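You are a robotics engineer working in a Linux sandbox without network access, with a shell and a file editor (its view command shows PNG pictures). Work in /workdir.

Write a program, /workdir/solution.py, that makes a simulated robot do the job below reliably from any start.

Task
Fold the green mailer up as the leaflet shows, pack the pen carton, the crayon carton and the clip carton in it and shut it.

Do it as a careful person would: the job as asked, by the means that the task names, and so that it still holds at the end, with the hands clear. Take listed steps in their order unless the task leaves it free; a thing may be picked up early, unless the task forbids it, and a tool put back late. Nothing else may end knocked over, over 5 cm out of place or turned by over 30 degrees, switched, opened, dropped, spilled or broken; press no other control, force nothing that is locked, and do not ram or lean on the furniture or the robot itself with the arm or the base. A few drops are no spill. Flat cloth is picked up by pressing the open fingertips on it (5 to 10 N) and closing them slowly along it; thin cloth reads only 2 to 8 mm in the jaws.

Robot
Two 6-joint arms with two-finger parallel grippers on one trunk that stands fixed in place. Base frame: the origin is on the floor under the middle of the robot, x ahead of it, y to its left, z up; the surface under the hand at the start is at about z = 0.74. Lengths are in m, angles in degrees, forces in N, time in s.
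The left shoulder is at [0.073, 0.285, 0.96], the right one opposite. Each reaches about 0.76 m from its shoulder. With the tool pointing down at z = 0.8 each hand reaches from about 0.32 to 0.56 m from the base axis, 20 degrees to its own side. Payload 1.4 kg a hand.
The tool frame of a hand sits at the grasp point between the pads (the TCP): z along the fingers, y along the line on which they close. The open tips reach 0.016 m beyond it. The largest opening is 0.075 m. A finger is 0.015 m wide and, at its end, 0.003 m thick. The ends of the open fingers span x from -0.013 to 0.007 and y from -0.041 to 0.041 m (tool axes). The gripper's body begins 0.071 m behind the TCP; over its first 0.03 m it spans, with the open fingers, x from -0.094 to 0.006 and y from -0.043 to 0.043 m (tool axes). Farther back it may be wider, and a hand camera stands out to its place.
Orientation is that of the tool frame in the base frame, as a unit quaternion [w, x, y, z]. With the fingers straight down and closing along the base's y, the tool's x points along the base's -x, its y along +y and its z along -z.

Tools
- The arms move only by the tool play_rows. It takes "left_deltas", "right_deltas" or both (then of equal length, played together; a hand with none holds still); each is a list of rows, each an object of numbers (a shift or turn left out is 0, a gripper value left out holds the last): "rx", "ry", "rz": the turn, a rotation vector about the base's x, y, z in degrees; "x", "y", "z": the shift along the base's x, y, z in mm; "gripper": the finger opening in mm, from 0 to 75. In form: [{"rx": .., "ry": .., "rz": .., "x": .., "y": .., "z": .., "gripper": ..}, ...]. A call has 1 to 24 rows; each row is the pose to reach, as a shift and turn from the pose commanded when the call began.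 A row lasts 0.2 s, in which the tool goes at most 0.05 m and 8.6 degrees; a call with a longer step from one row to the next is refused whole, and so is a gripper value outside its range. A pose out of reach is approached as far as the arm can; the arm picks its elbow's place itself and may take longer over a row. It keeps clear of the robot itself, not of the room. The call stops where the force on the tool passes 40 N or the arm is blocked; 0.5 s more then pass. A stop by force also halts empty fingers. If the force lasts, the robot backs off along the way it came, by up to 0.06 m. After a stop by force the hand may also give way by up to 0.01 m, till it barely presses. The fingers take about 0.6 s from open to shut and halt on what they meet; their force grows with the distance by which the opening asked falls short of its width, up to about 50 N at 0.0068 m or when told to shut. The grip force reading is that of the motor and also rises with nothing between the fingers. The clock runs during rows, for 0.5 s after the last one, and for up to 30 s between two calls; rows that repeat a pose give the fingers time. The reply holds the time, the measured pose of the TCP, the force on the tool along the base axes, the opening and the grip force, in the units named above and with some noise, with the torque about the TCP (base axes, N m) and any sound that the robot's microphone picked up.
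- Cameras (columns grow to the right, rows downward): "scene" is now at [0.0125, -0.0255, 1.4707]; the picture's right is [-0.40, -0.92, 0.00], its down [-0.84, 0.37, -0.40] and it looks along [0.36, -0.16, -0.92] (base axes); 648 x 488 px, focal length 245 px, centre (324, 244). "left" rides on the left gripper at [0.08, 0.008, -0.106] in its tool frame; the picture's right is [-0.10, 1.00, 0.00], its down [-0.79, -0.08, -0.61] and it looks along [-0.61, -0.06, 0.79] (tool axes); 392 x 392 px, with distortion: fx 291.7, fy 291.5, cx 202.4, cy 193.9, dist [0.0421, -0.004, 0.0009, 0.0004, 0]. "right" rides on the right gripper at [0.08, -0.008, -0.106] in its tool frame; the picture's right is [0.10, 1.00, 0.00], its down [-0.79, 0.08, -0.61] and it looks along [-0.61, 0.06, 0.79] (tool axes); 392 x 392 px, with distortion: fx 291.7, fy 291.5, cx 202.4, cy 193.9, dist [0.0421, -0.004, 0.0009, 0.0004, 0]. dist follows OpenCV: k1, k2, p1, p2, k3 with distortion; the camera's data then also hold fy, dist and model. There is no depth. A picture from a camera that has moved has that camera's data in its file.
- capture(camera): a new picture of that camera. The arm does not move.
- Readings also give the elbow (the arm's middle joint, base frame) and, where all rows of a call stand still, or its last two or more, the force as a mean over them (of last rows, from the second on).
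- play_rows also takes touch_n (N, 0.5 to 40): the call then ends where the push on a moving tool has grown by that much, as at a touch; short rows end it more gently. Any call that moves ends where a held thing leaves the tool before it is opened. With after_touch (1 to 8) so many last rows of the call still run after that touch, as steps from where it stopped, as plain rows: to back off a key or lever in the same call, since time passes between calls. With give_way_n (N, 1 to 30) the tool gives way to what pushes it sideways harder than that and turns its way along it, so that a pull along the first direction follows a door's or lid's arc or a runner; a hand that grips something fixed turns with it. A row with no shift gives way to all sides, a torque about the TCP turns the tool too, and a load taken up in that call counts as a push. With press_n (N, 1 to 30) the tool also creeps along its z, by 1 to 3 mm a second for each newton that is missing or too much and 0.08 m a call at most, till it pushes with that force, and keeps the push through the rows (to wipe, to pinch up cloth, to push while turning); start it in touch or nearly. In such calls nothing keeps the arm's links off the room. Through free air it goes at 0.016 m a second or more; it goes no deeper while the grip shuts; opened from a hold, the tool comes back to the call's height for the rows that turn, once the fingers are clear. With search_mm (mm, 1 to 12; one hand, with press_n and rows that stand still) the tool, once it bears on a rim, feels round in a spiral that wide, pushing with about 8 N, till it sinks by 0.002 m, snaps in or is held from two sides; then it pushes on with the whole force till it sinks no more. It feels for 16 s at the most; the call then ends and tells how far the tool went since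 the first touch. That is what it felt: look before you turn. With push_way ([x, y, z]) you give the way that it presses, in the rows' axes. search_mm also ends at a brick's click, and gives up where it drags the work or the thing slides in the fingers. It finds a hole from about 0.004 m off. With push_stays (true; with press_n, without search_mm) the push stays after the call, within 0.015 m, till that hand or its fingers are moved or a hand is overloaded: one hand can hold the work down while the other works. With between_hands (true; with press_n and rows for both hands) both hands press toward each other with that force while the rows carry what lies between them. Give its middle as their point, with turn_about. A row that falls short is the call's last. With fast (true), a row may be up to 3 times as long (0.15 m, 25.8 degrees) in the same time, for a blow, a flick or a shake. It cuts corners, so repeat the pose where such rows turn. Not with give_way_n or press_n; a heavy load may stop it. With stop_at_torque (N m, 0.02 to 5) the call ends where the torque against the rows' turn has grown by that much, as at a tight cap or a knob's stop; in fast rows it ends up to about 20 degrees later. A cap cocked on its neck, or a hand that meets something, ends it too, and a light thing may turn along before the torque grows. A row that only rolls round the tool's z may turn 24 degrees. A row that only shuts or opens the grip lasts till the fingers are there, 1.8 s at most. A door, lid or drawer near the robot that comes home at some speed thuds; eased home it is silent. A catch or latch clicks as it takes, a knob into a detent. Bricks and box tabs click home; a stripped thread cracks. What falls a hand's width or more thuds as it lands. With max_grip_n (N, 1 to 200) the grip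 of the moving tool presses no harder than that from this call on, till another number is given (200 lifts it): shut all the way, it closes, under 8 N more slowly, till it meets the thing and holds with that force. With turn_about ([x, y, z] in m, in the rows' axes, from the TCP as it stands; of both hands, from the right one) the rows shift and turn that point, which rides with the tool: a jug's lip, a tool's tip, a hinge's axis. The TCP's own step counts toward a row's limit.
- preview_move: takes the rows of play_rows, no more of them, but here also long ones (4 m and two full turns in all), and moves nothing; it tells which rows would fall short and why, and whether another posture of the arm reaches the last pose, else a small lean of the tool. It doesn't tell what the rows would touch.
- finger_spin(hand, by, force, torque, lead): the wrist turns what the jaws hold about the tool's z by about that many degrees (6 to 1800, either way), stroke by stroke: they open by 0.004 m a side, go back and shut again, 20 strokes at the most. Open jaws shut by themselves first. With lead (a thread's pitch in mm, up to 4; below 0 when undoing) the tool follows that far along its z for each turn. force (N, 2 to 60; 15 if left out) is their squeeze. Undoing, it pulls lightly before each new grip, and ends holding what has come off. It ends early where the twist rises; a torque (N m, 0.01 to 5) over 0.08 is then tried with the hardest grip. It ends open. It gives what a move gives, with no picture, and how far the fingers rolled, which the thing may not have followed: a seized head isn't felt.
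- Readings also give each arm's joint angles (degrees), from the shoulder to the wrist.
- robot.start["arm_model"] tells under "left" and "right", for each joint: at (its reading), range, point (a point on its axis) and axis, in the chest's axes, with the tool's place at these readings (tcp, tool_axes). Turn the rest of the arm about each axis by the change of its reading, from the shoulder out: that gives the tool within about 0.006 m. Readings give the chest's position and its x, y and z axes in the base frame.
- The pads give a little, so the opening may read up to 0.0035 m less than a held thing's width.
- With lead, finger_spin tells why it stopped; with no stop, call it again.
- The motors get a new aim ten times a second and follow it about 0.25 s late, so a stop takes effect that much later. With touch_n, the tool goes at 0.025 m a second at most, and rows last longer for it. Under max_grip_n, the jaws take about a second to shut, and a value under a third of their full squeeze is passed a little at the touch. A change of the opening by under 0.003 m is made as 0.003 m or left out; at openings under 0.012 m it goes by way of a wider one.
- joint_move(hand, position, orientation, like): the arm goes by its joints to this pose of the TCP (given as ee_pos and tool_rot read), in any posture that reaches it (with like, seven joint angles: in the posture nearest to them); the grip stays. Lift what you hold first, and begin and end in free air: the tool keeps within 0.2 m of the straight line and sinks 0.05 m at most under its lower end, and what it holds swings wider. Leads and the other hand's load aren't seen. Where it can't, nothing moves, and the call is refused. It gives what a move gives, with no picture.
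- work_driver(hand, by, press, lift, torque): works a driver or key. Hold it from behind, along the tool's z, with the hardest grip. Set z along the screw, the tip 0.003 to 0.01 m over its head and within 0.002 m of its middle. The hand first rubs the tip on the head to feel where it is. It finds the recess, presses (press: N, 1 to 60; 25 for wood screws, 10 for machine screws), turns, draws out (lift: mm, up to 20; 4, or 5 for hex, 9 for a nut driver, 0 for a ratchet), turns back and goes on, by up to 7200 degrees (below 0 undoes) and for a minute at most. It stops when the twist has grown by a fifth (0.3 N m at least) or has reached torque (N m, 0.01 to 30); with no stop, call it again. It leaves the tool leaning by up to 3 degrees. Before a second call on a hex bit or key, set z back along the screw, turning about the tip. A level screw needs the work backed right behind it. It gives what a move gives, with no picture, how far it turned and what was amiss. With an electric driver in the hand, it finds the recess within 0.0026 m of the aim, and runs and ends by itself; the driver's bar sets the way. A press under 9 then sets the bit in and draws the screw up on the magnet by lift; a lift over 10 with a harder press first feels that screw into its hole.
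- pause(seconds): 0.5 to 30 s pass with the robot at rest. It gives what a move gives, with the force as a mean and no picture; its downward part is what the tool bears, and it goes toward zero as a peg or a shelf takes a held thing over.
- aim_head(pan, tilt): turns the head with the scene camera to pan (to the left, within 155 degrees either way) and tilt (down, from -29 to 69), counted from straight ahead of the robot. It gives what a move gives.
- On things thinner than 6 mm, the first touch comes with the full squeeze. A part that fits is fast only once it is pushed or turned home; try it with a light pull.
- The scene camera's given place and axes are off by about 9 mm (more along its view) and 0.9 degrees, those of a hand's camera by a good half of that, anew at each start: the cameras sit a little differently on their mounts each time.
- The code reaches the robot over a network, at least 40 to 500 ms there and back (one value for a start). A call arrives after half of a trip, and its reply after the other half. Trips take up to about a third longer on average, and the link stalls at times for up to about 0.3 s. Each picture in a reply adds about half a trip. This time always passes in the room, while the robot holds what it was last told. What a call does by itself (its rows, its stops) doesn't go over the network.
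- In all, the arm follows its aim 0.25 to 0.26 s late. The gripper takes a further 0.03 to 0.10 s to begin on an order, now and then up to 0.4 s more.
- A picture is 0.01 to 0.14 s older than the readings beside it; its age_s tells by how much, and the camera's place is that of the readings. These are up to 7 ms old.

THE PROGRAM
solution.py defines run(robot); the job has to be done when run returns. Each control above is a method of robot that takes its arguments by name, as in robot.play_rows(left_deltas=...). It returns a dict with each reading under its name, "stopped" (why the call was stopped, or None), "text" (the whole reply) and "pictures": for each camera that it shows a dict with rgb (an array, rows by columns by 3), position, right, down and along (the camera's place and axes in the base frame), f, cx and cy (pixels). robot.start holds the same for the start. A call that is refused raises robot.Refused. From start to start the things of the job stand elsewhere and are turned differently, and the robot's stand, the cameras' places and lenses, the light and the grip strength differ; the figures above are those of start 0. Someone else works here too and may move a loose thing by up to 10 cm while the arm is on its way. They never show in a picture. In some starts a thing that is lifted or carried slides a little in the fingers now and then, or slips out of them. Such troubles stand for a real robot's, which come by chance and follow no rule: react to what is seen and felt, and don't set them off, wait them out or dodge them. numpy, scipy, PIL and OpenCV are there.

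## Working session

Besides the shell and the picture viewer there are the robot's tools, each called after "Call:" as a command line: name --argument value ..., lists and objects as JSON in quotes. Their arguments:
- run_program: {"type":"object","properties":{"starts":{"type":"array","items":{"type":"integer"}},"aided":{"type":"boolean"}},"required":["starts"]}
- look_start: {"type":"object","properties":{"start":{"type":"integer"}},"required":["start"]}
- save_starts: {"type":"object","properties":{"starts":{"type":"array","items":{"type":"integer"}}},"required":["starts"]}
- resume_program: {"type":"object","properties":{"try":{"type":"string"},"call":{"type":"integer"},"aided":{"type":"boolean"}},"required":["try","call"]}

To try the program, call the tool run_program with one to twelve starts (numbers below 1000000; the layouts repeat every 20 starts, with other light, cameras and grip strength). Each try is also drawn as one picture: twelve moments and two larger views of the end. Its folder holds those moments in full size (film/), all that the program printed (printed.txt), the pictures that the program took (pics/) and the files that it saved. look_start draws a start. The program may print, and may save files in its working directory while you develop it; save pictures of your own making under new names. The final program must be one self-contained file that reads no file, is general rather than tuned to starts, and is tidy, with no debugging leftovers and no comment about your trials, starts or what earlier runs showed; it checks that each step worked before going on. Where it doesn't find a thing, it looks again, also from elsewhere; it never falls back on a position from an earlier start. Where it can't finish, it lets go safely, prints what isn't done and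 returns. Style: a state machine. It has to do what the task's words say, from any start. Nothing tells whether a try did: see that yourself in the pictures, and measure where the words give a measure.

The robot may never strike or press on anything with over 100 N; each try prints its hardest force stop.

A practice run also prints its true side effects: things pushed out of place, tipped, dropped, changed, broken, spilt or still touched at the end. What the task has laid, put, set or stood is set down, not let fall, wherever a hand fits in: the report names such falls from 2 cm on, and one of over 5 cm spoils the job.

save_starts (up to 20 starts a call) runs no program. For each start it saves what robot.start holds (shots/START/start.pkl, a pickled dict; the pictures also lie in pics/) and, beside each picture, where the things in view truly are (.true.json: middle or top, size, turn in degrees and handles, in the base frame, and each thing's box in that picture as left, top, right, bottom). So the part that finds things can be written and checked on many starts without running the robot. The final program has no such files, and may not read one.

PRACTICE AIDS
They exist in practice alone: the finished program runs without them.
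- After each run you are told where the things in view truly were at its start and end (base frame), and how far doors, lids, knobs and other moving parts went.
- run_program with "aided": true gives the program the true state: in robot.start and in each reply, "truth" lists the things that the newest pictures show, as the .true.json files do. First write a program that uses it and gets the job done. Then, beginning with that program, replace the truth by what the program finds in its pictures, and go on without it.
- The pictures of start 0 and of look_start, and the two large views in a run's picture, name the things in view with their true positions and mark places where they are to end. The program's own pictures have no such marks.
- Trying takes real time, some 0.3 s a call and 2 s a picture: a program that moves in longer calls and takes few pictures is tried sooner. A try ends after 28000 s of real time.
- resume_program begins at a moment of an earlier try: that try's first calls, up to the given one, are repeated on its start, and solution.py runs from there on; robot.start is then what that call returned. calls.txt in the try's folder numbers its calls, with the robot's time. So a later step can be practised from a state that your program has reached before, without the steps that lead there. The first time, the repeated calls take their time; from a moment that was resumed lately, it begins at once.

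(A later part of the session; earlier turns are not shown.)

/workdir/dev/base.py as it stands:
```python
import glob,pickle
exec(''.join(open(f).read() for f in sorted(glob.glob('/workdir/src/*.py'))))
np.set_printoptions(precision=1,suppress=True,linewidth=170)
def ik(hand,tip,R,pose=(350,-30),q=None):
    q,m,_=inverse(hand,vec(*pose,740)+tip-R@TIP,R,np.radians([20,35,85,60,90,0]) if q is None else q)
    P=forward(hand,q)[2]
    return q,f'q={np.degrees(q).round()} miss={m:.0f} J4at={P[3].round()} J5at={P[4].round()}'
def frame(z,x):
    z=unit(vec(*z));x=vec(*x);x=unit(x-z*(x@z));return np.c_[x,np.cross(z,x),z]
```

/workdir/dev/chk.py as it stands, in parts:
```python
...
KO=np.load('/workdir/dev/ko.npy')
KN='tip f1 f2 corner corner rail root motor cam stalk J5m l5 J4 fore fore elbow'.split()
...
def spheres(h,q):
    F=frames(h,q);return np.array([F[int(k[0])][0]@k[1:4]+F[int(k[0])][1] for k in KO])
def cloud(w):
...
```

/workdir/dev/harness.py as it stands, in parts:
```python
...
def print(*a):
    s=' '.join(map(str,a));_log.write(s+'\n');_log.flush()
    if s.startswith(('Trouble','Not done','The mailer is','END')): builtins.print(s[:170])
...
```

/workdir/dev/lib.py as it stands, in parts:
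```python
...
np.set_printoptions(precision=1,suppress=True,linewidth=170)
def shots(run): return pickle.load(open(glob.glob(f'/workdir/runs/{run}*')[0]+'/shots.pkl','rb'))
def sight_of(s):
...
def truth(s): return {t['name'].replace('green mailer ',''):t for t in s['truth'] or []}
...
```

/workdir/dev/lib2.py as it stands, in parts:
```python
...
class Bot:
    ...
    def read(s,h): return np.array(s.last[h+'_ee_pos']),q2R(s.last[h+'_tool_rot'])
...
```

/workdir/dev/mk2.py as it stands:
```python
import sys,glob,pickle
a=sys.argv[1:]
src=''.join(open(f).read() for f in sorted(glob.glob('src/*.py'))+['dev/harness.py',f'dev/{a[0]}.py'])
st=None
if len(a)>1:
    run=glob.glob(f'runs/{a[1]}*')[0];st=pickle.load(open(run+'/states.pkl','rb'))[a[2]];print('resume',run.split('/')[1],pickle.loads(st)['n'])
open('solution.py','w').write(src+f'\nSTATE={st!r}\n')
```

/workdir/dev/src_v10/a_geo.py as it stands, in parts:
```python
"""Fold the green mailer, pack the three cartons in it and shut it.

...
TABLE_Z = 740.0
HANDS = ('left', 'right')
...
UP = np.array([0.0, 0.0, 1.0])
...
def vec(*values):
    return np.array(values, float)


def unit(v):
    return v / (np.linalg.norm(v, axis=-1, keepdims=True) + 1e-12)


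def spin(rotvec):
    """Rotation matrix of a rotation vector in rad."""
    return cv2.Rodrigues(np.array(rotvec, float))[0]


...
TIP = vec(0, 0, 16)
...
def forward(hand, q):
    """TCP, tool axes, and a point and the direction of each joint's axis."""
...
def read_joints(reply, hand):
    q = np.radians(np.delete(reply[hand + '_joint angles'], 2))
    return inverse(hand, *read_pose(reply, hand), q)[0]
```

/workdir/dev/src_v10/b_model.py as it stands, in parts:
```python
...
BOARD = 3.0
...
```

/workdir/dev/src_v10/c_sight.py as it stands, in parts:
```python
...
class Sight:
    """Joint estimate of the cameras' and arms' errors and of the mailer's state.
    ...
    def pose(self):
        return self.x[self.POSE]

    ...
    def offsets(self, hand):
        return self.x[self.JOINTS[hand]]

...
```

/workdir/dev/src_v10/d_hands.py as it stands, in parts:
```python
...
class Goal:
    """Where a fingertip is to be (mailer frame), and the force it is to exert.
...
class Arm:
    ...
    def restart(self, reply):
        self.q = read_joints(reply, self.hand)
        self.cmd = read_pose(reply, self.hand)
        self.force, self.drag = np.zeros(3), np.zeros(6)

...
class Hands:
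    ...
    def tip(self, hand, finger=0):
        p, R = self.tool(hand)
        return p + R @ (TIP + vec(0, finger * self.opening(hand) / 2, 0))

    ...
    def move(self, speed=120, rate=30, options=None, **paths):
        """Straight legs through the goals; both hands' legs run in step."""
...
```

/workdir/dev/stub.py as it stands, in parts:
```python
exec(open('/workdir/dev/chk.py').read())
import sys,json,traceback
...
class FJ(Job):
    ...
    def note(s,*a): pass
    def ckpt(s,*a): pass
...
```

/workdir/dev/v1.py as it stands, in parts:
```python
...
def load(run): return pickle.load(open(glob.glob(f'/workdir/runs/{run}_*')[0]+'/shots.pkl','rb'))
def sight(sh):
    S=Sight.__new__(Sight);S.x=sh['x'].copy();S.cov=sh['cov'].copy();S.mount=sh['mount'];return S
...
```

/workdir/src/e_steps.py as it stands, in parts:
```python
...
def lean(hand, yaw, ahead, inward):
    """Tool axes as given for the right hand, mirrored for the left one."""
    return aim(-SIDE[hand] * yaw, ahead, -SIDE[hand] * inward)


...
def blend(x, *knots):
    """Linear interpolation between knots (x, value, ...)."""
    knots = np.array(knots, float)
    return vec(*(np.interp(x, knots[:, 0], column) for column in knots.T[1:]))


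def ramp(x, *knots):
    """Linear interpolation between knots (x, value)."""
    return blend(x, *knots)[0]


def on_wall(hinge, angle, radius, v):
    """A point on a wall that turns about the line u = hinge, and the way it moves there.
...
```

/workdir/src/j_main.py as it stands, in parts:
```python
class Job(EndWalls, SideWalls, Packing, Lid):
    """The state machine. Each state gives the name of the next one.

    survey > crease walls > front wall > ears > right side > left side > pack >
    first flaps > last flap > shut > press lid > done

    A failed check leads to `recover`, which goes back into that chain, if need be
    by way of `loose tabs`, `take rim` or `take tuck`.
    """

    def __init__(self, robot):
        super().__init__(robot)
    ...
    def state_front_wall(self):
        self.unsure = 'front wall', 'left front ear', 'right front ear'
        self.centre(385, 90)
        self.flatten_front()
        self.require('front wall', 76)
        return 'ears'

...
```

```bash
cd /workdir; cat > /tmp/a.py <<'E'
exec(open('/workdir/dev/chk.py').read())
from scipy.spatial import cKDTree
def shots(run): return pickle.load(open(glob.glob(f'/workdir/runs/{run}*')[0]+'/shots.pkl','rb'))
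def sight_of(s):
    S=Sight.__new__(Sight);S.x,S.cov,S.mount=s['x'].copy(),s['cov'].copy(),s['mount'];return S
import os
for r in sorted(glob.glob('runs/10[2-5]*')):
    r=r[5:];st=pickle.load(open(f'runs/{r}/states.pkl','rb'))
    if 'front wall' not in st: continue
    n0=pickle.loads(st['front wall'])['n'];o=r+' '
    for s in shots(r):
        T={t['name'].replace('green mailer ',''):t for t in s['truth'] or []}
        if n0<s['n']<n0+45 and s['name']=='scene' and T.get('front wall',{}).get('now',0)>110:
            S=sight_of(s);X={};b=T['green mailer'];pose=vec(b['centre'][0]*1000+6,b['centre'][1]*1000,np.radians(b['yaw']+90))
            for h in HANDS:
                p,R=forward(h,s['joints'][h]+S.offsets(h))[:2];C,N=cloud(s['grip'][h]);X[h]=(p+C@R.T-vec(pose[0],pose[1],TABLE_Z))@spin(UP*pose[2]),N
                if h=='left': tip=(p+R@TIP-vec(pose[0],pose[1],TABLE_Z))@spin(UP*pose[2])
            d,i=cKDTree(X['left'][0]).query(X['right'][0]);k=d.argmin()
            a=np.radians(180-T['front wall']['now']);e=np.array([[-56.5+73*np.cos(a),v,1.5+73*np.sin(a)] for v in range(-100,100,3)])
            dw=cKDTree(X['left'][0]).query(e)[0].min()
            o+=f"| {T['front wall']['now']:.0f} u{tip[0]:.0f} gap{d[k]:.0f} {X['left'][1][i[k]]}-{X['right'][1][k]} wall{dw:.0f} "
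    print(o)
E
python3 /tmp/a.py
```

```text
102_start1000 | 116 u14 gap27 body-f-1 wall4 | 141 u14 gap20 body-body wall0 | 153 u14 gap20 body-body wall1 | 145 u13 gap18 body-body wall1 
102_start1004 | 126 u26 gap21 body-f-1 wall15 | 141 u26 gap11 body-body wall8 | 155 u26 gap17 body-body wall4 | 148 u26 gap12 body-body wall5 
102_start1009 | 121 u29 gap28 body-f-1 wall6 | 130 u24 gap24 body-body wall12 
102_start1010 | 118 u20 gap27 body-f-1 wall7 | 141 u21 gap20 body-body wall3 | 154 u21 gap18 body-body wall1 | 149 u20 gap19 body-body wall1 
103_start1002 | 128 u25 gap20 body-f-1 wall12 | 142 u25 gap10 body-body wall4 | 157 u25 gap17 body-body wall2 | 150 u25 gap11 body-body wall2 
103_start1003 | 114 u27 gap24 body-f-1 wall12 | 141 u25 gap15 body-body wall6 | 156 u25 gap17 body-body wall2 | 149 u25 gap17 body-body wall3 
103_start1005 | 125 u22 gap26 body-f-1 wall8 | 141 u21 gap21 body-body wall2 | 154 u21 gap22 body-body wall1 | 147 u21 gap19 body-body wall2 
103_start1006 | 126 u9 gap26 body-f-1 wall1 | 142 u9 gap17 body-body wall2 | 154 u9 gap20 body-body wall1 | 148 u9 gap17 body-body wall2 
103_start1007 | 125 u27 gap22 body-f-1 wall12 | 142 u27 gap16 body-body wall9 | 157 u27 gap17 body-body wall5 | 150 u27 gap17 body-body wall6 
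103_start1008 | 119 u16 gap26 body-f-1 wall2 | 141 u16 gap19 body-body wall2 | 154 u16 gap23 body-body wall1 | 147 u15 gap20 body-body wall1 
103_start1011 | 126 u26 gap23 body-f-1 wall12 | 142 u25 gap16 body-body wall5 | 156 u25 gap17 body-body wall2 | 149 u24 gap15 body-body wall2 
104_start1001 | 127 u2 gap26 body-f-1 wall1 | 142 u2 gap19 body-body wall1 | 153 u2 gap20 body-body wall1 | 147 u1 gap17 body-body wall3 
104_start1009 | 121 u28 gap23 body-f-1 wall9 | 142 u29 gap18 body-body wall9 | 157 u28 gap21 body-body wall4 
104_start1012 | 126 u7 gap24 body-f-1 wall2 | 141 u7 gap17 body-body wall2 | 154 u7 gap22 body-body wall1 | 147 u7 gap16 body-body wall1 
104_start1013 | 124 u13 gap25 body-f-1 wall3 | 141 u13 gap16 body-body wall1 | 154 u13 gap21 body-body wall2 | 148 u13 gap16 body-body wall1 
104_start1014 | 126 u34 gap26 body-f-1 wall11 | 143 u34 gap19 body-body wall12 | 159 u34 gap20 body-body wall8 | 150 u34 gap17 body-body wall9 
104_start1015 | 116 u23 gap24 body-f-1 wall4 | 140 u22 gap17 body-body wall3 | 155 u21 gap20 body-body wall1 | 147 u21 gap17 body-body wall2 
104_start1016 | 126 u10 gap20 body-f-1 wall1 | 142 u10 gap10 body-body wall1 | 154 u10 gap19 body-body wall1 | 145 u10 gap6 body-body wall1 
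104_start1017 | 120 u13 gap24 body-f-1 wall3 | 141 u12 gap19 body-body wall1 | 154 u12 gap22 body-body wall3 | 147 u12 gap20 body-body wall2 
104_start1019 | 128 u21 gap23 body-f-1 wall12 | 143 u22 gap16 body-body wall4 | 158 u21 gap17 body-body wall1 | 152 u21 gap16 body-body wall1 
105_start1017 | 122 u12 gap28 body-f-1 wall3 | 141 u12 gap21 body-body wall1 | 155 u11 gap22 body-body wall1 | 148 u12 gap21 body-body wall2 
105_start1018 | 124 u15 gap27 body-f-1 wall9 | 141 u15 gap20 body-body wall2 | 153 u15 gap20 body-body wall2 | 146 u14 gap18 body-body wall1 
105_start2000 | 117 u15 gap26 body-f-1 wall5 | 141 u14 gap20 body-body wall1 | 154 u14 gap21 body-body wall1 | 148 u15 gap21 body-body wall1 
105_start2004 | 125 u27 gap22 body-f-1 wall15 | 141 u27 gap12 body-body wall10 | 155 u27 gap19 body-body wall5 | 148 u27 gap14 body-body wall7 
105_start2006 | 123 u12 gap26 body-f-1 wall5 | 141 u12 gap17 body-body wall2 | 153 u12 gap21 body-body wall2 | 145 u11 gap18 body-body wall1 
105_start2007 | 125 u28 gap22 body-f-1 wall13 | 142 u26 gap16 body-body wall9 | 156 u26 gap16 body-body wall4 | 148 u26 gap17 body-body wall6 
105_start2009 | 117 u29 gap26 body-f-1 wall10 | 132 u27 gap20 body-body wall9 
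105_start2018 | 126 u15 gap27 body-f-1 wall7 | 141 u15 gap18 body-body wall1 | 154 u15 gap20 body-body wall1 | 148 u15 gap19 body-body wall1 
```

```bash
cd /workdir; cat > dev/exp.py <<'E'
def job(j):
    send=j.hands.send
    def logged(**k):
        try: send(**k)
        finally:
            r=j.hands.reply;print('      F',np.array(r['left_ft_force']),np.array(r['right_ft_force']),'Lq',np.degrees(read_joints(r,'left')).round(),'tip',j.hands.tip('left'))
    j.hands.send=logged
    play=j.hands.play
    def stepwise(rows,options=None):
        if j.hands.arms['left'].pressing is None: return play(rows,options)
        n=len(next(iter(rows.values())))
        for i in range(0,n,2): play({h:r[i:i+2] for h,r in rows.items()},options)
    j.hands.play=stepwise
    j.state_front_wall()
E
python3 dev/mk2.py exp 105_start2009 'front wall'
```

```text
resume 105_start2009 140
```

Call:
resume_program --try "105_start2009" --call 140 --aided true

```text
start 2009: the program ran to its end; ended at 259 s after 72 calls; force stops 0; side effects: none; picture: runs/107_start2009/film.png
truly, at the start (base frame, m): green mailer middle [0.443, -0.155, 0.741], turned -96.0 degrees; pen carton middle [0.658, 0.149, 0.748], turned -81.0 degrees; green mailer inside top [0.447, -0.155, 0.743], turned -96.0 degrees; crayon carton middle [0.446, 0.18, 0.748], turned -109.0 degrees; clip carton middle [0.455, -0.49, 0.749], turned -90.0 degrees; green mailer right front ear middle [0.34, -0.27, 0.741], turned to -0.0 degrees (shut 90.0, open 0.0); green mailer front wall middle [0.351, -0.146, 0.741], turned to 0.0 degrees (shut 90.0, open 0.0); green mailer left front ear middle [0.364, -0.021, 0.741], turned to -0.0 degrees (shut 90.0, open 0.0); green mailer right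 outer wall middle [0.43, -0.294, 0.741], turned to -0.0 degrees (shut 90.0, open 0.0); green mailer right wall top middle [0.426, -0.334, 0.741], turned to 0.0 degrees (shut 90.0, open 0.0); green mailer right inner wall middle [0.422, -0.373, 0.741], turned to 0.0 degrees (shut 90.0, open 0.0); green mailer left wall top middle [0.461, 0.024, 0.741], turned to 0.0 degrees (shut 90.0, open 0.0); green mailer left outer wall middle [0.457, -0.015, 0.741], turned to -0.0 degrees (shut 90.0, open 0.0); green mailer left inner wall middle [0.464, 0.063, 0.741], turned to 0.0 degrees (shut 90.0, open 0.0); green mailer right back ear middle [0.522, -0.288, 0.741], turned to 0.0 degrees (shut 90.0, open 0.0); green mailer back wall middle [0.536, -0.164, 0.741], turned to -0.0 degrees (shut 90.0, open 0.0)
truly, at the end (base frame, m): green mailer middle [0.405, -0.047, 0.741], turned -81.0 degrees; pen carton middle [0.659, 0.149, 0.748], turned -80.0 degrees; green mailer inside top [0.409, -0.046, 0.743], turned -81.0 degrees; crayon carton middle [0.428, 0.27, 0.748], turned -107.0 degrees; clip carton middle [0.455, -0.49, 0.749], turned -90.0 degrees; green mailer left inner wall middle [0.373, 0.17, 0.742], turned to -0.1 degrees (shut 90.0, open 0.0); green mailer right front ear middle [0.349, -0.178, 0.773], turned to -30.2 degrees (shut 90.0, open 0.0); green mailer left wall top middle [0.379, 0.131, 0.742], turned to -0.1 degrees (shut 90.0, open 0.0); green mailer right inner wall middle [0.438, -0.263, 0.742], turned to -0.0 degrees (shut 90.0, open 0.0); green mailer left front ear middle [0.312, 0.063, 0.773], turned to -30.2 degrees (shut 90.0, open 0.0); green mailer right wall top middle [0.432, -0.225, 0.742], turned to -0.0 degrees (shut 90.0, open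 0.0); green mailer left outer wall middle [0.385, 0.092, 0.742], turned to 0.1 degrees (shut 90.0, open 0.0); green mailer left lid wing middle [0.521, 0.091, 0.842], turned to 0.6 degrees (shut 90.0, open 0.0); green mailer left back ear middle [0.463, 0.089, 0.77], turned to -1.3 degrees (shut 90.0, open 0.0); green mailer right outer wall middle [0.426, -0.185, 0.742], turned to 0.0 degrees (shut 90.0, open 0.0); green mailer right back ear middle [0.499, -0.159, 0.771], turned to 1.1 degrees (shut 90.0, open 0.0)
truly, parts that move: green mailer right front ear turns from 90 (shut) to 0 (open) degrees: -0 at the start, -61 to -0 on the way, -30.2 at the end; green mailer front wall turns from 90 (shut) to 0 (open) degrees: 0 at the start, 0 to 156 on the way, 78.8 at the end; green mailer left front ear turns from 90 (shut) to 0 (open) degrees: -0 at the start, -61 to 0.7 on the way, -30.2 at the end; green mailer right outer wall turns from 90 (shut) to 0 (open) degrees: -0 at the start, -0.2 to 1.4 on the way, 0 at the end; green mailer right wall top turns from 90 (shut) to 0 (open) degrees: 0 at the start, 0 to 0 on the way, -0 at the end; green mailer right inner wall turns from 90 (shut) to 0 (open) degrees: 0 at the start, 0 to 0 on the way, -0 at the end; green mailer left wall top turns from 90 (shut) to 0 (open) degrees: 0 at the start, -0.1 to 0.1 on the way, -0.1 at the end; green mailer left outer wall turns from 90 (shut) to 0 (open) degrees: -0 at the start, -0 to 1.6 on the way, 0.1 at the end
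END 212 lfe=-30 rfe=-30 @405,-47,9
```

```bash
cd /workdir; cut -c1-150 runs/107_start2009/log.txt | sed -n 12,70p
```

```text
      F [-0.2  1.3  9.4] [ 0.1 -0.5 -0.4] Lq [ 35.  52.  83.  29.  62. -41.] tip [31.5  8.3  6.5]
      F [-0.1  2.6 19.1] [-0.8  0.1 -1.1] Lq [ 34.  49.  90.  21.  60. -41.] tip [30.8  9.3  5.3]
      F [-0.2  2.7 20.1] [0.2 0.2 0.2] Lq [ 34.  48.  93.  17.  60. -41.] tip [30.5  9.7  5. ]
  L hold fw=21~16 @393,-37,-1 d6,-0,0 0.87
    held at [-2.6  3.9  2. ]
      F [-1.3  1.7 20.3] [ 2.7 -0.3  1.1] Lq [ 34.  48.  93.  17.  60. -41.] tip [30.3  9.8  5. ]
      F [-0.5  2.8 21.3] [1.2 1.  0.2] Lq [ 34.  48.  93.  17.  59. -41.] tip [30.4  9.8  5. ]
      F [ 0.2  5.2 22.1] [ 1.1 -0.8  0.5] Lq [ 34.  48.  93.  16.  59. -41.] tip [30.3  9.7  5. ]
      F [-1.6  4.  22.2] [1.1 0.  0.1] Lq [ 34.  48.  94.  16.  59. -41.] tip [30.4  9.8  4.8]
      F [-0.2  3.4 21. ] [ 1.4  1.1 -0.7] Lq [ 34.  48.  94.  16.  59. -41.] tip [30.3  9.8  4.9]
      F [-1.1  4.  22. ] [ 0.2 -0.3  2.1] Lq [ 34.  48.  94.  16.  59. -41.] tip [30.3  9.8  4.9]
      F [-0.3  3.9 22. ] [-0.6 -0.1  1.2] Lq [ 34.  48.  94.  16.  59. -41.] tip [30.3  9.7  4.9]
      F [-1.   3.7 21.2] [-0.1  0.6  1.2] Lq [ 34.  48.  94.  16.  59. -41.] tip [30.3  9.7  4.9]
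      F [-1.3  3.3 21.8] [-0.5 -0.1  2.3] Lq [ 34.  48.  94.  16.  59. -41.] tip [30.3  9.7  4.9]
      F [-1.8  4.3 21.8] [-1.9  0.2 -0.6] Lq [ 34.  48.  94.  16.  59. -41.] tip [30.4  9.7  4.9]
    engaged fw=23 @388,-37,-1 | r [-118  -60    7] F [ 3  0 -4] g50
      F [-1.5  3.5 21. ] [ 0.2  1.9 -4.1] Lq [ 34.  48.  94.  16.  59. -41.] tip [30.4  9.7  4.9]
      F [-2.1  3.9 23. ] [-3.   0.  -3.9] Lq [ 34.  48.  94.  15.  59. -41.] tip [30.9  9.3  5. ]
      F [-0.7  4.1 22.1] [-3.2 -0.8 -5.1] Lq [ 34.  48.  94.  14.  59. -41.] tip [35.6  7.4  5.9]
      F [-0.8  2.7 22. ] [-4.4 -1.6 -2. ] Lq [ 34.  48.  94.  13.  60. -41.] tip [39.   6.2  5.8]
    up fw=64 @398,-43,4 tilt3 | r [-65 -70  57] F [ 4  1 -1] g38
  L flatten_front fw=64~68 lid=-9~-14 @405,-42,4 d7,2,-0 0.54 tilt3
      F [-0.5  3.1 20.8] [-5.1 -1.2 -2.2] Lq [ 34.  48.  95.  11.  60. -41.] tip [30.2  7.8  4.8]
      F [-1.   2.7 19.9] [-7.  -1.2  0.7] Lq [ 34.  48.  95.  11.  60. -41.] tip [32.6  7.4  4.6]
      F [-0.4  3.1 19.2] [-7.5 -0.5  0.2] Lq [ 34.  48.  95.  11.  60. -41.] tip [32.5  7.6  4.5]
  L flatten_front fw=123 lid=-9~-14 @410,-46,8 d6,0,1 0.82
      F [-1.   3.1 21.5] [-7.4 -0.7  2.6] Lq [ 34.  48.  95.  10.  60. -41.] tip [29.1 10.2  4.2]
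      F [-0.6  2.3 20.4] [-8.9 -1.4  8.5] Lq [ 34.  48.  96.  10.  60. -41.] tip [29.3 10.2  4.1]
    over fw=141 lfe=-11 rfe=-11 @407,-47,8 | r [ -9 -62  38] F [ 7  0 -9] g36
      F [-0.7  3.5 21.6] [-4.4  2.6  9.5] Lq [ 34.  48.  96.  10.  60. -41.] tip [29.3 10.1  4.1]
    flat fw=156 lfe=-60 rfe=-60 @407,-48,8 | r [ -2 -63  26] F [-5 -6  7] g36
    eased fw=148 lfe=-42 rfe=-42 @407,-48,8 | r [  2 -64  38] F [0 0 0] g36
      F [ 0.8  3.9 22.8] [ 2.2  1.1 -0.8] Lq [ 34.  48.  96.   9.  60. -41.] tip [29.3 10.   4.2]
      F [ 0.8  4.8 20.5] [ 3.2  2.7 -1.8] Lq [ 34.  48.  96.   9.  60. -41.] tip [29.3  9.9  4.3]
      F [-0.7  3.3 21.6] [ 2.2  0.6 -1.3] Lq [ 34.  48.  96.   9.  60. -41.] tip [29.3 10.   4.2]
      F [-1.   3.3 20.4] [ 2.3  0.2 -1. ] Lq [ 34.  48.  96.   9.  60. -41.] tip [29.3 10.   4.2]
      F [-0.8  3.4 20.4] [1.3 0.6 0.6] Lq [ 34.  48.  96.   9.  60. -41.] tip [29.3  9.8  4.2]
      F [-1.2  2.7 20.6] [ 1.7 -0.1 -1.1] Lq [ 34.  48.  96.   9.  60. -41.] tip [29.3  9.8  4.2]
      F [-1.3  3.1 21.3] [ 1.   0.1 -1.9] Lq [ 34.  48.  96.   9.  60. -41.] tip [29.3  9.8  4.2]
      F [ 0.2  4.7 21.7] [ 0.5 -1.4 -1.9] Lq [ 34.  48.  96.   9.  60. -41.] tip [29.3  9.8  4.2]
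      F [ 0.   2.1 20.9] [-0.2 -0.5 -0.5] Lq [ 34.  48.  96.   9.  60. -41.] tip [29.3  9.8  4.2]
      F [-0.8  3.8 20.8] [-0.1  0.5 -2. ] Lq [ 34.  48.  96.   9.  60. -41.] tip [29.3  9.8  4.2]
      F [ 2.9 -1.9 -0.6] [-0.4  0.7  0.2] Lq [ 35.  54.  52.  63.  63. -41.] tip [ 30.5   4.9 113.1]
      F [ 1.9 -0.4 -0.6] [-1.5  1.3 -0.1] Lq [  5.   8. 109.  60.  58. -64.] tip [-25.1 265.7 170.2]
  L inspect lfe=-30 rfe=-30 @411,-47,9 d6,0,0 0.90
END 212 lfe=-30 rfe=-30 @405,-47,9
```

```bash
cd /workdir; cat > /tmp/a.py <<'E'
exec(open('/workdir/dev/lib.py').read())
for r in ['105_start2009','102_start1009','104_start1009','105_start2007','104_start1014','103_start1006']:
    st=pickle.load(open(f'runs/{r}/states.pkl','rb'));n0=pickle.loads(st['front wall'])['n'];print(r)
    for s in shots(r):
        T=truth(s)
        if n0<s['n']<n0+38 and s['name']=='scene' and s['grip']['left']<10:
            S=sight_of(s);p,R=forward('left',s['joints']['left']+S.offsets('left'))[:2]
            print('  ',s['n'],T.get('front wall',{}).get('now'),np.degrees(s['joints']['left']).round(),p+R@TIP,R[:,2]*100,round(s['grip']['left'],1))
E
python3 /tmp/a.py; grep -B2 -A3 '!!' runs/102_start1009/log.txt | head -20 | cut -c1-220
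```

```text
105_start2009
   142 20.5 [ 34.  34.  88.  46.  79. -43.] [416.4  51.2 843.1] [  9.3 -25.4 -96.3] 0.0
   152 21.2 [ 34.  44.  70.  50.  61. -42.] [431.4 -32.1 863.1] [ -4.5 -53.  -84.7] 0.0
   157 21.2 [ 34.  49.  91.  18.  60. -42.] [428.  -29.7 744.8] [  1.4 -58.6 -81. ] 0.0
   163 65.9 [ 34.  49.  92.  15.  59. -42.] [433.8 -32.6 746. ] [  3.7 -60.4 -79.6] 0.0
   164 65.8 [ 34.  49.  92.  15.  59. -42.] [433.8 -32.6 746. ] [  3.7 -60.4 -79.6] 0.0
   166 117.0 [ 34.  49.  93.  13.  60. -42.] [441.7 -33.9 744.6] [  7.1 -61.  -78.9] 0.0
102_start1009
   137 21.5 [ 33.  50.  59.  55.  60. -41.] [460.2 -34.6 863.6] [ -2.6 -53.2 -84.6] 0.0
   142 21.5 [ 32.  53.  83.  21.  59. -41.] [458.6 -32.9 744.1] [  3.5 -59.6 -80.2] 0.0
   148 63.6 [ 32.  53.  85.  17.  59. -41.] [467.7 -36.4 745.3] [  7.7 -61.8 -78.3] 0.0
   149 63.6 [ 32.  53.  85.  17.  59. -41.] [467.7 -36.4 745.3] [  7.7 -61.8 -78.3] 0.0
   151 120.6 [ 32.  53.  86.  14.  60. -42.] [473.2 -37.1 743.8] [ 10.2 -62.5 -77.4] 0.0
   153 130.3 [ 32.  52.  86.  13.  59. -41.] [477.3 -41.  749.4] [ 11.  -64.6 -75.6] 0.0
104_start1009
   141 21.4 [ 34.  34.  88.  46.  78. -44.] [418.4  53.4 843.2] [  9.  -26.  -96.1] 0.0
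   151 22.0 [ 35.  29.  96.  44.  78. -45.] [392.5  58.7 842.3] [  7.5 -26.  -96.3] 0.0
   161 22.2 [ 35.  41.  73.  49.  60. -43.] [420.  -30.8 863.2] [ -5.7 -52.6 -84.9] 0.0
   166 22.3 [ 34.  48.  93.  18.  59. -43.] [417.6 -28.3 744.7] [ -1.2 -58.9 -80.8] 0.0
   172 67.6 [ 34.  48.  94.  15.  59. -43.] [424.7 -30.7 745.1] [  1.7 -60.3 -79.7] 0.0
   173 67.6 [ 34.  48.  94.  15.  59. -43.] [424.7 -30.7 745.1] [  1.7 -60.3 -79.7] 0.0
   175 121.1 [ 34.  48.  94.  13.  59. -43.] [429.2 -31.7 744.7] [  3.8 -61.  -79.1] 0.0
105_start2007
   129 20.1 [ 40.  26. 101.  42.  82. -34.] [357.6  47.6 841.8] [  8.9 -25.3 -96.3] 0.0
   139 20.7 [ 36.  40.  76.  48.  64. -36.] [415.1 -31.8 863.3] [ -3.  -52.6 -85. ] 0.0
   144 20.7 [ 35.  48.  93.  18.  62. -36.] [413.3 -31.6 747.9] [  0.5 -58.5 -81.1] 0.0
   150 64.2 [ 35.  47.  94.  15.  62. -36.] [421.6 -34.8 748.5] [  3.9 -60.3 -79.7] 0.0
   151 64.2 [ 35.  47.  94.  15.  62. -36.] [421.6 -34.8 748.5] [  3.9 -60.3 -79.7] 0.0
   153 125.0 [ 35.  47.  95.  13.  62. -36.] [426.5 -35.3 747.8] [  6.1 -60.9 -79.1] 0.0
   155 142.0 [ 35.  47.  95.  12.  62. -36.] [427.4 -35.3 747.8] [  6.7 -61.2 -78.8] 0.0
   157 156.1 [ 35.  47.  96.  11.  62. -36.] [427.5 -35.1 747.5] [  7.3 -61.7 -78.3] 0.0
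   162 148.4 [ 35.  47.  96.  11.  62. -36.] [427.7 -35.2 747.6] [  7.2 -61.8 -78.3] 0.0
104_start1014
   139 None [ 42.  23. 104.  41.  81. -41.] [346.3  49.6 843. ] [  7.  -26.2 -96.3] 0.0
   149 22.2 [ 37.  40.  75.  48.  63. -41.] [414.9 -30.4 862.9] [ -4.4 -52.4 -85.1] 0.0
   154 22.2 [ 36.  47.  94.  17.  61. -41.] [413.6 -29.2 744.7] [  0.4 -59.  -80.7] 0.0
   160 66.4 [ 36.  47.  96.  13.  61. -41.] [420.  -32.2 744.9] [  3.2 -60.9 -79.2] 0.0
   161 66.4 [ 36.  47.  96.  13.  61. -41.] [420.  -32.2 744.9] [  3.2 -60.9 -79.2] 0.0
   163 126.2 [ 36.  47.  96.  12.  62. -41.] [423.4 -32.9 744.4] [  4.9 -61.5 -78.7] 0.0
   165 142.8 [ 36.  47.  97.  11.  61. -42.] [423.7 -32.7 744.3] [  5.1 -61.9 -78.4] 0.0
   167 158.7 [ 36.  47.  97.  11.  62. -41.] [423.5 -33.  744.1] [  5.3 -61.8 -78.4] 0.0
   173 150.0 [ 36.  47.  97.  11.  61. -41.] [423.6 -32.9 744.2] [  5.3 -62.1 -78.2] 0.0
103_start1006
   139 None [ 39.  24. 103.  39.  79. -41.] [350.6  49.5 842.6] [  6.3 -26.4 -96.2] 0.0
   151 21.4 [ 36.  40.  75.  46.  62. -40.] [410.1 -33.9 864.6] [ -5.5 -52.5 -84.9] 0.0
   156 21.4 [ 35.  47.  94.  15.  59. -40.] [407.2 -32.6 744.9] [ -1.9 -59.5 -80.4] 0.0
   162 64.5 [ 35.  47.  95.  12.  59. -40.] [413.4 -35.6 745.2] [  1.1 -61.5 -78.9] 0.0
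   163 64.5 [ 35.  47.  95.  12.  59. -40.] [413.4 -35.6 745.2] [  1.1 -61.5 -78.9] 0.0
   165 125.5 [ 35.  47.  96.  10.  59. -40.] [416.9 -36.3 744.7] [  2.4 -61.9 -78.5] 0.0
   167 141.6 [ 35.  47.  96.  10.  60. -40.] [417.  -36.3 744.6] [  2.9 -62.1 -78.3] 0.0
   169 153.6 [ 34.  47.  97.   9.  59. -40.] [416.9 -36.2 744.4] [  3.1 -62.6 -77.9] 0.0
   173 147.6 [ 34.  47.  97.   9.  59. -40.] [417.  -36.2 744.4] [  3.1 -62.8 -77.7] 0.0
  L flatten_front  @441,-47,6 d7,3,0 0.49 tilt2
  L flatten_front bw=62~65 fw=121 lid=-10~-14 @448,-51,10 d7,2,-0 0.79
  !! 152 {'stopped in row 3 (left hand)': 'the force on the tool passed its limit at 40 N (the readings are from after the stop); the commanded pose is now the measured one'}
Trouble in "front wall": a move was broken off: stopped in row 3 (left hand): the force on the tool passed its limit at 40 N (the readings are from after the stop); the commanded pose is now the measured one
   at ['state_front_wall', 'flatten_front', 'move', 'play', 'send']
    bw=61 fw=130 lid=-10 rlw=20 @449,-52,12
--
## loose tabs 347
  L approach bw=67 fw=73~81 lid=-9 riw=67~110 rlw=46~27 row=51~95 rwt=36~70 @350,-29,-3 d5,1,-0 0.58
  !! 350 {'right hand out of reach, approached as far as the arm can': "row 6 (row 6: the arm would meet the robot's body; short by 0.005 m and 0.0 degrees)"}
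Trouble in "loose tabs": a move was broken off: row 6 (row 6: the arm would meet the robot's body; short by 0.005 m and 0.0 degrees)
   at ['state_loose_tabs', 'grip_rim', 'move', 'play', 'send']
    bw=66 fw=73 rbe=88 rfe=79 riw=81 rlw=46 row=26 rwt=44 @360,-11,-2
```

```bash
cd /workdir; cat > dev/exp.py <<'E'
def job(j):
    req=j.require
    def require(h,a):
        if a==95: j.ckpt('mid')
        return req(h,a)
    j.require=require
    j.state_front_wall()
E
python3 dev/mk2.py exp 105_start2009 'front wall'
```

```text
resume 105_start2009 140
```

Call:
resume_program --try "105_start2009" --call 140 --aided true

```text
start 2009: the program ran to its end; ended at 244 s after 51 calls; force stops 0; side effects: none; picture: runs/108_start2009/film.png
truly, at the start (base frame, m): green mailer middle [0.443, -0.155, 0.741], turned -96.0 degrees; pen carton middle [0.658, 0.149, 0.748], turned -81.0 degrees; green mailer inside top [0.447, -0.155, 0.743], turned -96.0 degrees; crayon carton middle [0.446, 0.18, 0.748], turned -109.0 degrees; clip carton middle [0.455, -0.49, 0.749], turned -90.0 degrees; green mailer right front ear middle [0.34, -0.27, 0.741], turned to -0.0 degrees (shut 90.0, open 0.0); green mailer front wall middle [0.351, -0.146, 0.741], turned to 0.0 degrees (shut 90.0, open 0.0); green mailer left front ear middle [0.364, -0.021, 0.741], turned to -0.0 degrees (shut 90.0, open 0.0); green mailer right outer wall middle [0.43, -0.294, 0.741], turned to -0.0 degrees (shut 90.0, open 0.0); green mailer right wall top middle [0.426, -0.334, 0.741], turned to 0.0 degrees (shut 90.0, open 0.0); green mailer right inner wall middle [0.422, -0.373, 0.741], turned to 0.0 degrees (shut 90.0, open 0.0); green mailer left wall top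 middle [0.461, 0.024, 0.741], turned to 0.0 degrees (shut 90.0, open 0.0); green mailer left outer wall middle [0.457, -0.015, 0.741], turned to -0.0 degrees (shut 90.0, open 0.0); green mailer left inner wall middle [0.464, 0.063, 0.741], turned to 0.0 degrees (shut 90.0, open 0.0); green mailer right back ear middle [0.522, -0.288, 0.741], turned to 0.0 degrees (shut 90.0, open 0.0); green mailer back wall middle [0.536, -0.164, 0.741], turned to -0.0 degrees (shut 90.0, open 0.0)
truly, at the end (base frame, m): green mailer middle [0.407, -0.047, 0.741], turned -81.0 degrees; pen carton middle [0.659, 0.149, 0.748], turned -80.0 degrees; green mailer inside top [0.411, -0.046, 0.743], turned -81.0 degrees; crayon carton middle [0.428, 0.271, 0.748], turned -107.0 degrees; clip carton middle [0.455, -0.49, 0.749], turned -90.0 degrees; green mailer left inner wall middle [0.371, 0.169, 0.742], turned to -0.1 degrees (shut 90.0, open 0.0); green mailer right front ear middle [0.353, -0.18, 0.773], turned to -26.4 degrees (shut 90.0, open 0.0); green mailer left wall top middle [0.378, 0.131, 0.742], turned to -0.1 degrees (shut 90.0, open 0.0); green mailer right inner wall middle [0.442, -0.263, 0.742], turned to -0.0 degrees (shut 90.0, open 0.0); green mailer left front ear middle [0.313, 0.062, 0.773], turned to -26.4 degrees (shut 90.0, open 0.0); green mailer right wall top middle [0.436, -0.224, 0.742], turned to -0.1 degrees (shut 90.0, open 0.0); green mailer left outer wall middle [0.384, 0.091, 0.742], turned to 0.1 degrees (shut 90.0, open 0.0); green mailer left lid wing middle [0.521, 0.093, 0.841], turned to 0.6 degrees (shut 90.0, open 0.0); green mailer left back ear middle [0.463, 0.089, 0.77], turned to -1.3 degrees (shut 90.0, open 0.0); green mailer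 right outer wall middle [0.43, -0.185, 0.742], turned to 0.0 degrees (shut 90.0, open 0.0); green mailer right back ear middle [0.502, -0.158, 0.771], turned to 1.1 degrees (shut 90.0, open 0.0)
truly, parts that move: green mailer right front ear turns from 90 (shut) to 0 (open) degrees: -0 at the start, -53.3 to -0 on the way, -26.4 at the end; green mailer front wall turns from 90 (shut) to 0 (open) degrees: 0 at the start, 0 to 154 on the way, 77.5 at the end; green mailer left front ear turns from 90 (shut) to 0 (open) degrees: -0 at the start, -53.3 to 0.7 on the way, -26.4 at the end; green mailer right outer wall turns from 90 (shut) to 0 (open) degrees: -0 at the start, -0 to 0.9 on the way, 0 at the end; green mailer right wall top turns from 90 (shut) to 0 (open) degrees: 0 at the start, -0.1 to 0 on the way, -0.1 at the end; green mailer right inner wall turns from 90 (shut) to 0 (open) degrees: 0 at the start, 0 to 0 on the way, -0 at the end; green mailer left wall top turns from 90 (shut) to 0 (open) degrees: 0 at the start, -0.1 to 0 on the way, -0.1 at the end; green mailer left outer wall turns from 90 (shut) to 0 (open) degrees: -0 at the start, -0 to 0.9 on the way, 0.1 at the end
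END 191 lfe=-26 rfe=-26 @407,-47,9
```

```bash
cd /workdir; cat > /tmp/a.py <<'E'
exec(open('/workdir/dev/lib.py').read())
S={s['n']:s for s in shots('105_start2009')}
open('dev/exp.py','w').write(f'''
XS={ {n:S[n]['x'].tolist() for n in (161,166,168)} !r}
def job(j):
    H=j.hands;H.reply=j.robot.pause(seconds=0.5)
    for a in H.arms.values(): a.restart(H.reply)
    H.arms['left'].pressing=UP;H.arms['left'].grip=0
    start=21;depth=16
    def push(angle, extra=None, back=0, up=0):
        p, n = on_wall(-56.5, 180 - angle, 73, -66)
        n, out = -n, unit(p - vec(-56.5, -66, BOARD / 2))
        axes = lean('right', 90, *blend(angle, (20, 18, 18), (45, 25, 22), (100, 28, 25), (140, 18, 22)))
        way = axes[:, 2] if axes[:, 2] @ n < 0 else -out
        normal, inward, deep = blend(angle, (20, 2.5, 2.5, depth), (36, 2.5, 3.5, depth), (50, 3.6, 2.5, depth),
                                     (70, 4, 0, 16), (100, 4.5, -0.5, 16), (135, 7, -1.2, 16), (150, 10, -1.5, 16))
        normal *= np.clip((angle - start) / 15, 0, 1)
        force = 0 * n if extra is None else (normal + extra) * n - inward * out
        return Goal(p - 1.5 * n + deep * way - vec(back, 0, -up), axes, ramp(angle, (45, 50), (90, 34)), 1, force)
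    play=H.play
    def dry(rows,options=None):
        for h,r in rows.items(): H.arms[h].cmd=forward(h,r[-1][0])[:2]
    H.play=dry;j.sight.x=np.array(XS[166])
    H.move(right=push(80,0));H.move(right=[push(a, 0) for a in (95, 110, 125)], speed=80)
    j.sight.x=np.array(XS[168])
    def stepwise(rows,options=None):
        for i in range(len(rows['right'])):
            try: play({{h:r[i:i+1] for h,r in rows.items()}},options)
            finally:
                r=H.reply;print('F',np.array(r['left_ft_force']),np.array(r['right_ft_force']),np.degrees(read_joints(r,'left')).round(),H.tip('left'),H.tip('right',1));j.note('row','right',1,('scene','left','right'))
    H.play=stepwise if STEP else play
    try: H.move(right=[push(a, 0) for a in (135, 146)], speed=80)
    finally: print({{k:v for k,v in H.reply.items() if k not in ('pictures','truth','text')}})
STEP=0
''')
E
python3 /tmp/a.py; python3 dev/mk2.py exp 105_start2009 'front wall'
```

```text
resume 105_start2009 140
```

Call:
resume_program --try "105_start2009" --call 166 --aided true

```text
start 2009: the program ran to its end; ended at 220 s after 2 calls; force stops 0; side effects: pen mailer is still touched; pen mailer front is still touched; picture: runs/109_start2009/film.png
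truly, at the start (base frame, m): green mailer middle [0.443, -0.155, 0.741], turned -96.0 degrees; pen carton middle [0.658, 0.149, 0.748], turned -81.0 degrees; green mailer inside top [0.447, -0.155, 0.743], turned -96.0 degrees; crayon carton middle [0.446, 0.18, 0.748], turned -109.0 degrees; clip carton middle [0.455, -0.49, 0.749], turned -90.0 degrees; green mailer right front ear middle [0.34, -0.27, 0.741], turned to -0.0 degrees (shut 90.0, open 0.0); green mailer front wall middle [0.351, -0.146, 0.741], turned to 0.0 degrees (shut 90.0, open 0.0); green mailer left front ear middle [0.364, -0.021, 0.741], turned to -0.0 degrees (shut 90.0, open 0.0); green mailer right outer wall middle [0.43, -0.294, 0.741], turned to -0.0 degrees (shut 90.0, open 0.0); green mailer right wall top middle [0.426, -0.334, 0.741], turned to 0.0 degrees (shut 90.0, open 0.0); green mailer right inner wall middle [0.422, -0.373, 0.741], turned to 0.0 degrees (shut 90.0, open 0.0); green mailer left wall top middle [0.461, 0.024, 0.741], turned to 0.0 degrees (shut 90.0, open 0.0); green mailer left outer wall middle [0.457, -0.015, 0.741], turned to -0.0 degrees (shut 90.0, open 0.0); green mailer left inner wall middle [0.464, 0.063, 0.741], turned to 0.0 degrees (shut 90.0, open 0.0); green mailer right back ear middle [0.522, -0.288, 0.741], turned to 0.0 degrees (shut 90.0, open 0.0); green mailer back wall middle [0.536, -0.164, 0.741], turned to -0.0 degrees (shut 90.0, open 0.0)
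truly, at the end (base frame, m): green mailer middle [0.412, -0.048, 0.741], turned -81.0 degrees; pen carton middle [0.659, 0.149, 0.748], turned -80.0 degrees; green mailer inside top [0.416, -0.048, 0.743], turned -81.0 degrees; crayon carton middle [0.428, 0.271, 0.748], turned -107.0 degrees; clip carton middle [0.455, -0.49, 0.749], turned -90.0 degrees; green mailer back wall middle [0.489, -0.037, 0.772], turned to 56.2 degrees (shut 90.0, open 0.0); green mailer front wall middle [0.384, -0.053, 0.765], turned to 140.4 degrees (shut 90.0, open 0.0); green mailer right front ear middle [0.399, -0.177, 0.767], turned to -9.6 degrees (shut 90.0, open 0.0); green mailer right outer wall middle [0.433, -0.187, 0.742], turned to 0.2 degrees (shut 90.0, open 0.0); green mailer right back ear middle [0.506, -0.161, 0.771], turned to 1.1 degrees (shut 90.0, open 0.0); green mailer left back ear middle [0.469, 0.087, 0.77], turned to -1.3 degrees (shut 90.0, open 0.0); green mailer left front ear middle [0.362, 0.07, 0.767], turned to -9.6 degrees (shut 90.0, open 0.0); green mailer right wall top middle [0.439, -0.226, 0.742], turned to -0.1 degrees (shut 90.0, open 0.0); green mailer left outer wall middle [0.392, 0.09, 0.742], turned to 0.2 degrees (shut 90.0, open 0.0); green mailer lid middle [0.545, -0.028, 0.843], turned to -8.8 degrees (shut 90.0, open 0.0); green mailer right lid wing middle [0.557, -0.146, 0.848], turned to 17.8 degrees (shut 90.0, open 0.0)
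truly, parts that move: green mailer right front ear turns from 90 (shut) to 0 (open) degrees: -0 at the start, -9.6 to -0 on the way, -9.6 at the end; green mailer front wall turns from 90 (shut) to 0 (open) degrees: 0 at the start, 0 to 140.4 on the way, 140.4 at the end; green mailer left front ear turns from 90 (shut) to 0 (open) degrees: -0 at the start, -9.6 to 0.7 on the way, -9.6 at the end; green mailer right outer wall turns from 90 (shut) to 0 (open) degrees: -0 at the start, -0 to 0.8 on the way, 0.2 at the end; green mailer right wall top turns from 90 (shut) to 0 (open) degrees: 0 at the start, -0.1 to 0 on the way, -0.1 at the end; green mailer right inner wall turns from 90 (shut) to 0 (open) degrees: 0 at the start, 0 to 0 on the way, -0 at the end; green mailer left wall top turns from 90 (shut) to 0 (open) degrees: 0 at the start, 0 to 0 on the way, 0 at the end; green mailer left outer wall turns from 90 (shut) to 0 (open) degrees: -0 at the start, -0 to 0.8 on the way, 0.2 at the end
END 142
```

```bash
cd /workdir; cut -c1-1500 runs/109_start2009/log.txt
```

```text
{'stopped': None, 'time': 220.2, 'left_ee_pos': [0.438, -0.021, 0.756], 'left_tool_rot': [0.242, 0.625, 0.705, -0.232], 'left_ft_force': [1.0, 2.5, 21.1], 'left_still pressing with': 14.2, 'left_torque': [0.04, -0.07, 0.13], 'left_gripper_width': 0.0, 'left_grasp_force': 37.0, 'left_joint angles': [33.8, 48.6, 0.0, 93.2, 11.4, 60.3, -42.1], 'left_elbow': [0.2411, 0.1791, 1.1351], 'right_ee_pos': [0.4164, -0.1227, 0.7924], 'right_tool_rot': [-0.236, 0.695, -0.677, -0.06], 'right_ft_force': [-9.9, -1.8, 8.4], 'right_torque': [0.0, 0.16, -0.07], 'right_gripper_width': 0.0348, 'right_grasp_force': 1.7, 'right_joint angles': [25.4, 25.7, 0.0, 121.5, 9.0, 74.4, -62.8], 'right_elbow': [0.1822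, -0.2421, 1.1982], "right joints allow a turn about the tool's z of": [190.0, -50.0], 'chest position': [-0.0006, -0.0, 0.96], 'chest axes': [[1.0, 0.0, 0.0006], [0.0, 1.0, -0.0001], [-0.0006, 0.0001, 1.0]], 'head pan, tilt': [-0.1, 62.0]}
END 142 
```

```bash
cd /workdir; cat > /tmp/a.py <<'E'
exec(open('/workdir/dev/chk.py').read())
from scipy.spatial import cKDTree
def shots(run): return pickle.load(open(glob.glob(f'/workdir/runs/{run}*')[0]+'/shots.pkl','rb'))
def sight_of(s):
    S=Sight.__new__(Sight);S.x,S.cov,S.mount=s['x'].copy(),s['cov'].copy(),s['mount'];return S
rows=[]
for r in sorted(glob.glob('runs/10[2-5]*')):
    r=r[5:];st=pickle.load(open(f'runs/{r}/states.pkl','rb'))
    if 'front wall' not in st: continue
    n0=pickle.loads(st['front wall'])['n']
    for s in shots(r):
        T={t['name'].replace('green mailer ',''):t for t in s['truth'] or []}
        if n0<s['n']<n0+45 and s['name']=='scene' and T.get('front wall',{}).get('now',0)>110:
            S=sight_of(s);b=T['green mailer'];pose=vec(b['centre'][0]*1000+6,b['centre'][1]*1000,np.radians(b['yaw']+90))
            F={h:forward(h,s['joints'][h]+S.offsets(h))[:2] for h in HANDS}
            sp={h:spheres(h,s['joints'][h]) for h in HANDS};G=np.linalg.norm(sp['left'][:,None]-sp['right'],axis=-1)-KO[:,4][:,None]-KO[:,4];k=G.argmin()
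            (pl,Rl),(pr,Rr)=F['left'],F['right']
            corner=(pr+Rr@vec(-94,43*np.sign(Rr[0,1]),-71)-pl)@Rl
            C,N=cloud(0);X=(pl+C@Rl.T-vec(pose[0],pose[1],TABLE_Z))@spin(UP*pose[2]);cam=X[N=='cam']
            print(r,f"{T['front wall']['now']:.0f} x{pose[0]:.0f} yaw{np.degrees(pose[2]):.0f} KO{G.min():.0f} {KN[k//len(KO)]}-{KN[k%len(KO)]}",corner.round(),'cam',cam.min(0).round(),'axis',(Rl[:,2]*100).round(),np.degrees(s['joints']['left']).round(),'STOP' if r in('102_start1009','105_start2009') else '')
            break
E
python3 /tmp/a.py
```

```text
102_start1000 116 x405 yaw9 KO27 corner-corner [-128.  -43. -108.] cam [ -9. 119.  33.] axis [ 10. -63. -77.] [ 37.  45. 101.   0.  62. -36.] 
102_start1004 126 x393 yaw6 KO29 corner-f2 [-118.  -48. -108.] cam [ -0. 100.  42.] axis [  4. -60. -80.] [ 24.  40. 107.  15.  59. -50.] 
102_start1009 121 x447 yaw10 KO34 corner-corner [-131.  -37. -111.] cam [  9. 113.  34.] axis [ 10. -63. -77.] [ 32.  53.  86.  14.  60. -42.] STOP
102_start1010 118 x403 yaw12 KO37 corner-f2 [-125.  -44. -106.] cam [  2. 102.  39.] axis [ 10. -62. -78.] [ 35.  46.  99.   7.  64. -41.] 
103_start1002 128 x383 yaw4 KO19 corner-f2 [-115.  -52. -111.] cam [-13. 104.  44.] axis [  5. -59. -81.] [ 26.  38. 111.  12.  62. -48.] 
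103_start1003 114 x400 yaw9 KO22 corner-corner [-121.  -49. -111.] cam [  2. 113.  41.] axis [  9. -60. -80.] [ 31.  42. 104.   8.  61. -43.] 
103_start1005 125 x400 yaw8 KO26 corner-f2 [-127.  -37. -108.] cam [ -1. 108.  35.] axis [  8. -62. -78.] [ 37.  45. 100.   5.  65. -39.] 
103_start1006 126 x408 yaw4 KO26 corner-f2 [-125.  -43. -108.] cam [-14. 106.  37.] axis [  2. -62. -79.] [ 35.  47.  96.  10.  59. -40.] 
103_start1007 125 x399 yaw8 KO29 corner-corner [-122.  -41. -109.] cam [  7. 105.  40.] axis [  6. -62. -79.] [ 35.  47.  95.  12.  62. -36.] 
103_start1008 119 x406 yaw6 KO21 corner-corner [-126.  -47. -111.] cam [-17. 124.  32.] axis [  9. -62. -78.] [ 37.  45. 101.   1.  62. -34.] 
103_start1011 126 x394 yaw5 KO24 corner-f2 [-123.  -40. -108.] cam [  0. 105.  39.] axis [  5. -62. -78.] [ 36.  46.  97.  10.  63. -42.] 
104_start1001 127 x412 yaw8 KO19 corner-f2 [-124.  -42. -105.] cam [-20. 105.  35.] axis [  7. -62. -78.] [ 35.  45. 100.   4.  62. -39.] 
104_start1009 121 x402 yaw5 KO31 corner-corner [-127.  -42. -115.] cam [  7. 111.  39.] axis [  4. -61. -79.] [ 34.  48.  94.  13.  59. -43.] 
104_start1012 126 x408 yaw4 KO16 corner-f2 [-125.  -39. -108.] cam [-22. 114.  33.] axis [  5. -63. -78.] [ 37.  46.  99.   3.  61. -41.] 
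104_start1013 124 x407 yaw7 KO21 corner-f2 [-124.  -42. -109.] cam [-13. 110.  37.] axis [  7. -61. -79.] [ 31.  42. 106.   5.  61. -43.] 
104_start1014 126 x390 yaw4 KO29 corner-corner [-128.  -39. -112.] cam [  7. 113.  37.] axis [  5. -62. -79.] [ 36.  47.  96.  12.  62. -41.] 
104_start1015 116 x403 yaw7 KO20 corner-corner [-124.  -46. -111.] cam [ -5. 121.  36.] axis [  8. -62. -78.] [ 36.  45. 101.   4.  61. -37.] 
104_start1016 126 x396 yaw-1 KO14 corner-f2 [-119.  -48. -113.] cam [-27. 106.  41.] axis [  1. -60. -80.] [ 32.  42. 103.  10.  60. -47.] 
104_start1017 120 x411 yaw6 KO19 corner-f2 [-125.  -41. -110.] cam [-14. 117.  34.] axis [  7. -62. -78.] [ 37.  46.  98.   3.  63. -38.] 
104_start1019 128 x400 yaw7 KO31 corner-f2 [-123.  -40. -108.] cam [  2. 101.  41.] axis [  4. -61. -79.] [ 35.  47.  95.  14.  62. -39.] 
105_start1017 122 x409 yaw6 KO23 corner-f2 [-130.  -41. -109.] cam [-15. 117.  33.] axis [  7. -63. -78.] [ 37.  45.  99.   2.  62. -38.] 
105_start1018 124 x421 yaw9 KO38 corner-f2 [-125.  -41. -105.] cam [-1. 98. 39.] axis [  6. -61. -79.] [ 32.  49.  92.  15.  60. -43.] 
105_start2000 117 x405 yaw10 KO25 corner-f2 [-127.  -41. -110.] cam [-10. 120.  34.] axis [ 11. -62. -78.] [ 37.  45. 102.   0.  63. -35.] 
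105_start2004 125 x389 yaw10 KO29 corner-f2 [-119.  -46. -110.] cam [  4. 102.  45.] axis [  7. -58. -81.] [ 25.  39. 110.  13.  61. -48.] 
105_start2006 123 x411 yaw6 KO27 corner-f2 [-124.  -43. -107.] cam [ -8. 105.  39.] axis [  4. -61. -79.] [ 34.  47.  96.  10.  60. -40.] 
105_start2007 125 x400 yaw8 KO27 corner-corner [-121.  -42. -108.] cam [  7. 105.  41.] axis [  6. -61. -79.] [ 35.  47.  95.  13.  62. -36.] 
105_start2009 117 x414 yaw7 KO28 corner-corner [-126.  -44. -111.] cam [  7. 109.  38.] axis [  7. -61. -79.] [ 34.  49.  93.  13.  60. -42.] STOP
105_start2018 126 x422 yaw7 KO38 corner-f2 [-125.  -43. -106.] cam [-4. 97. 40.] axis [  4. -61. -79.] [ 32.  50.  90.  17.  59. -44.] 
```

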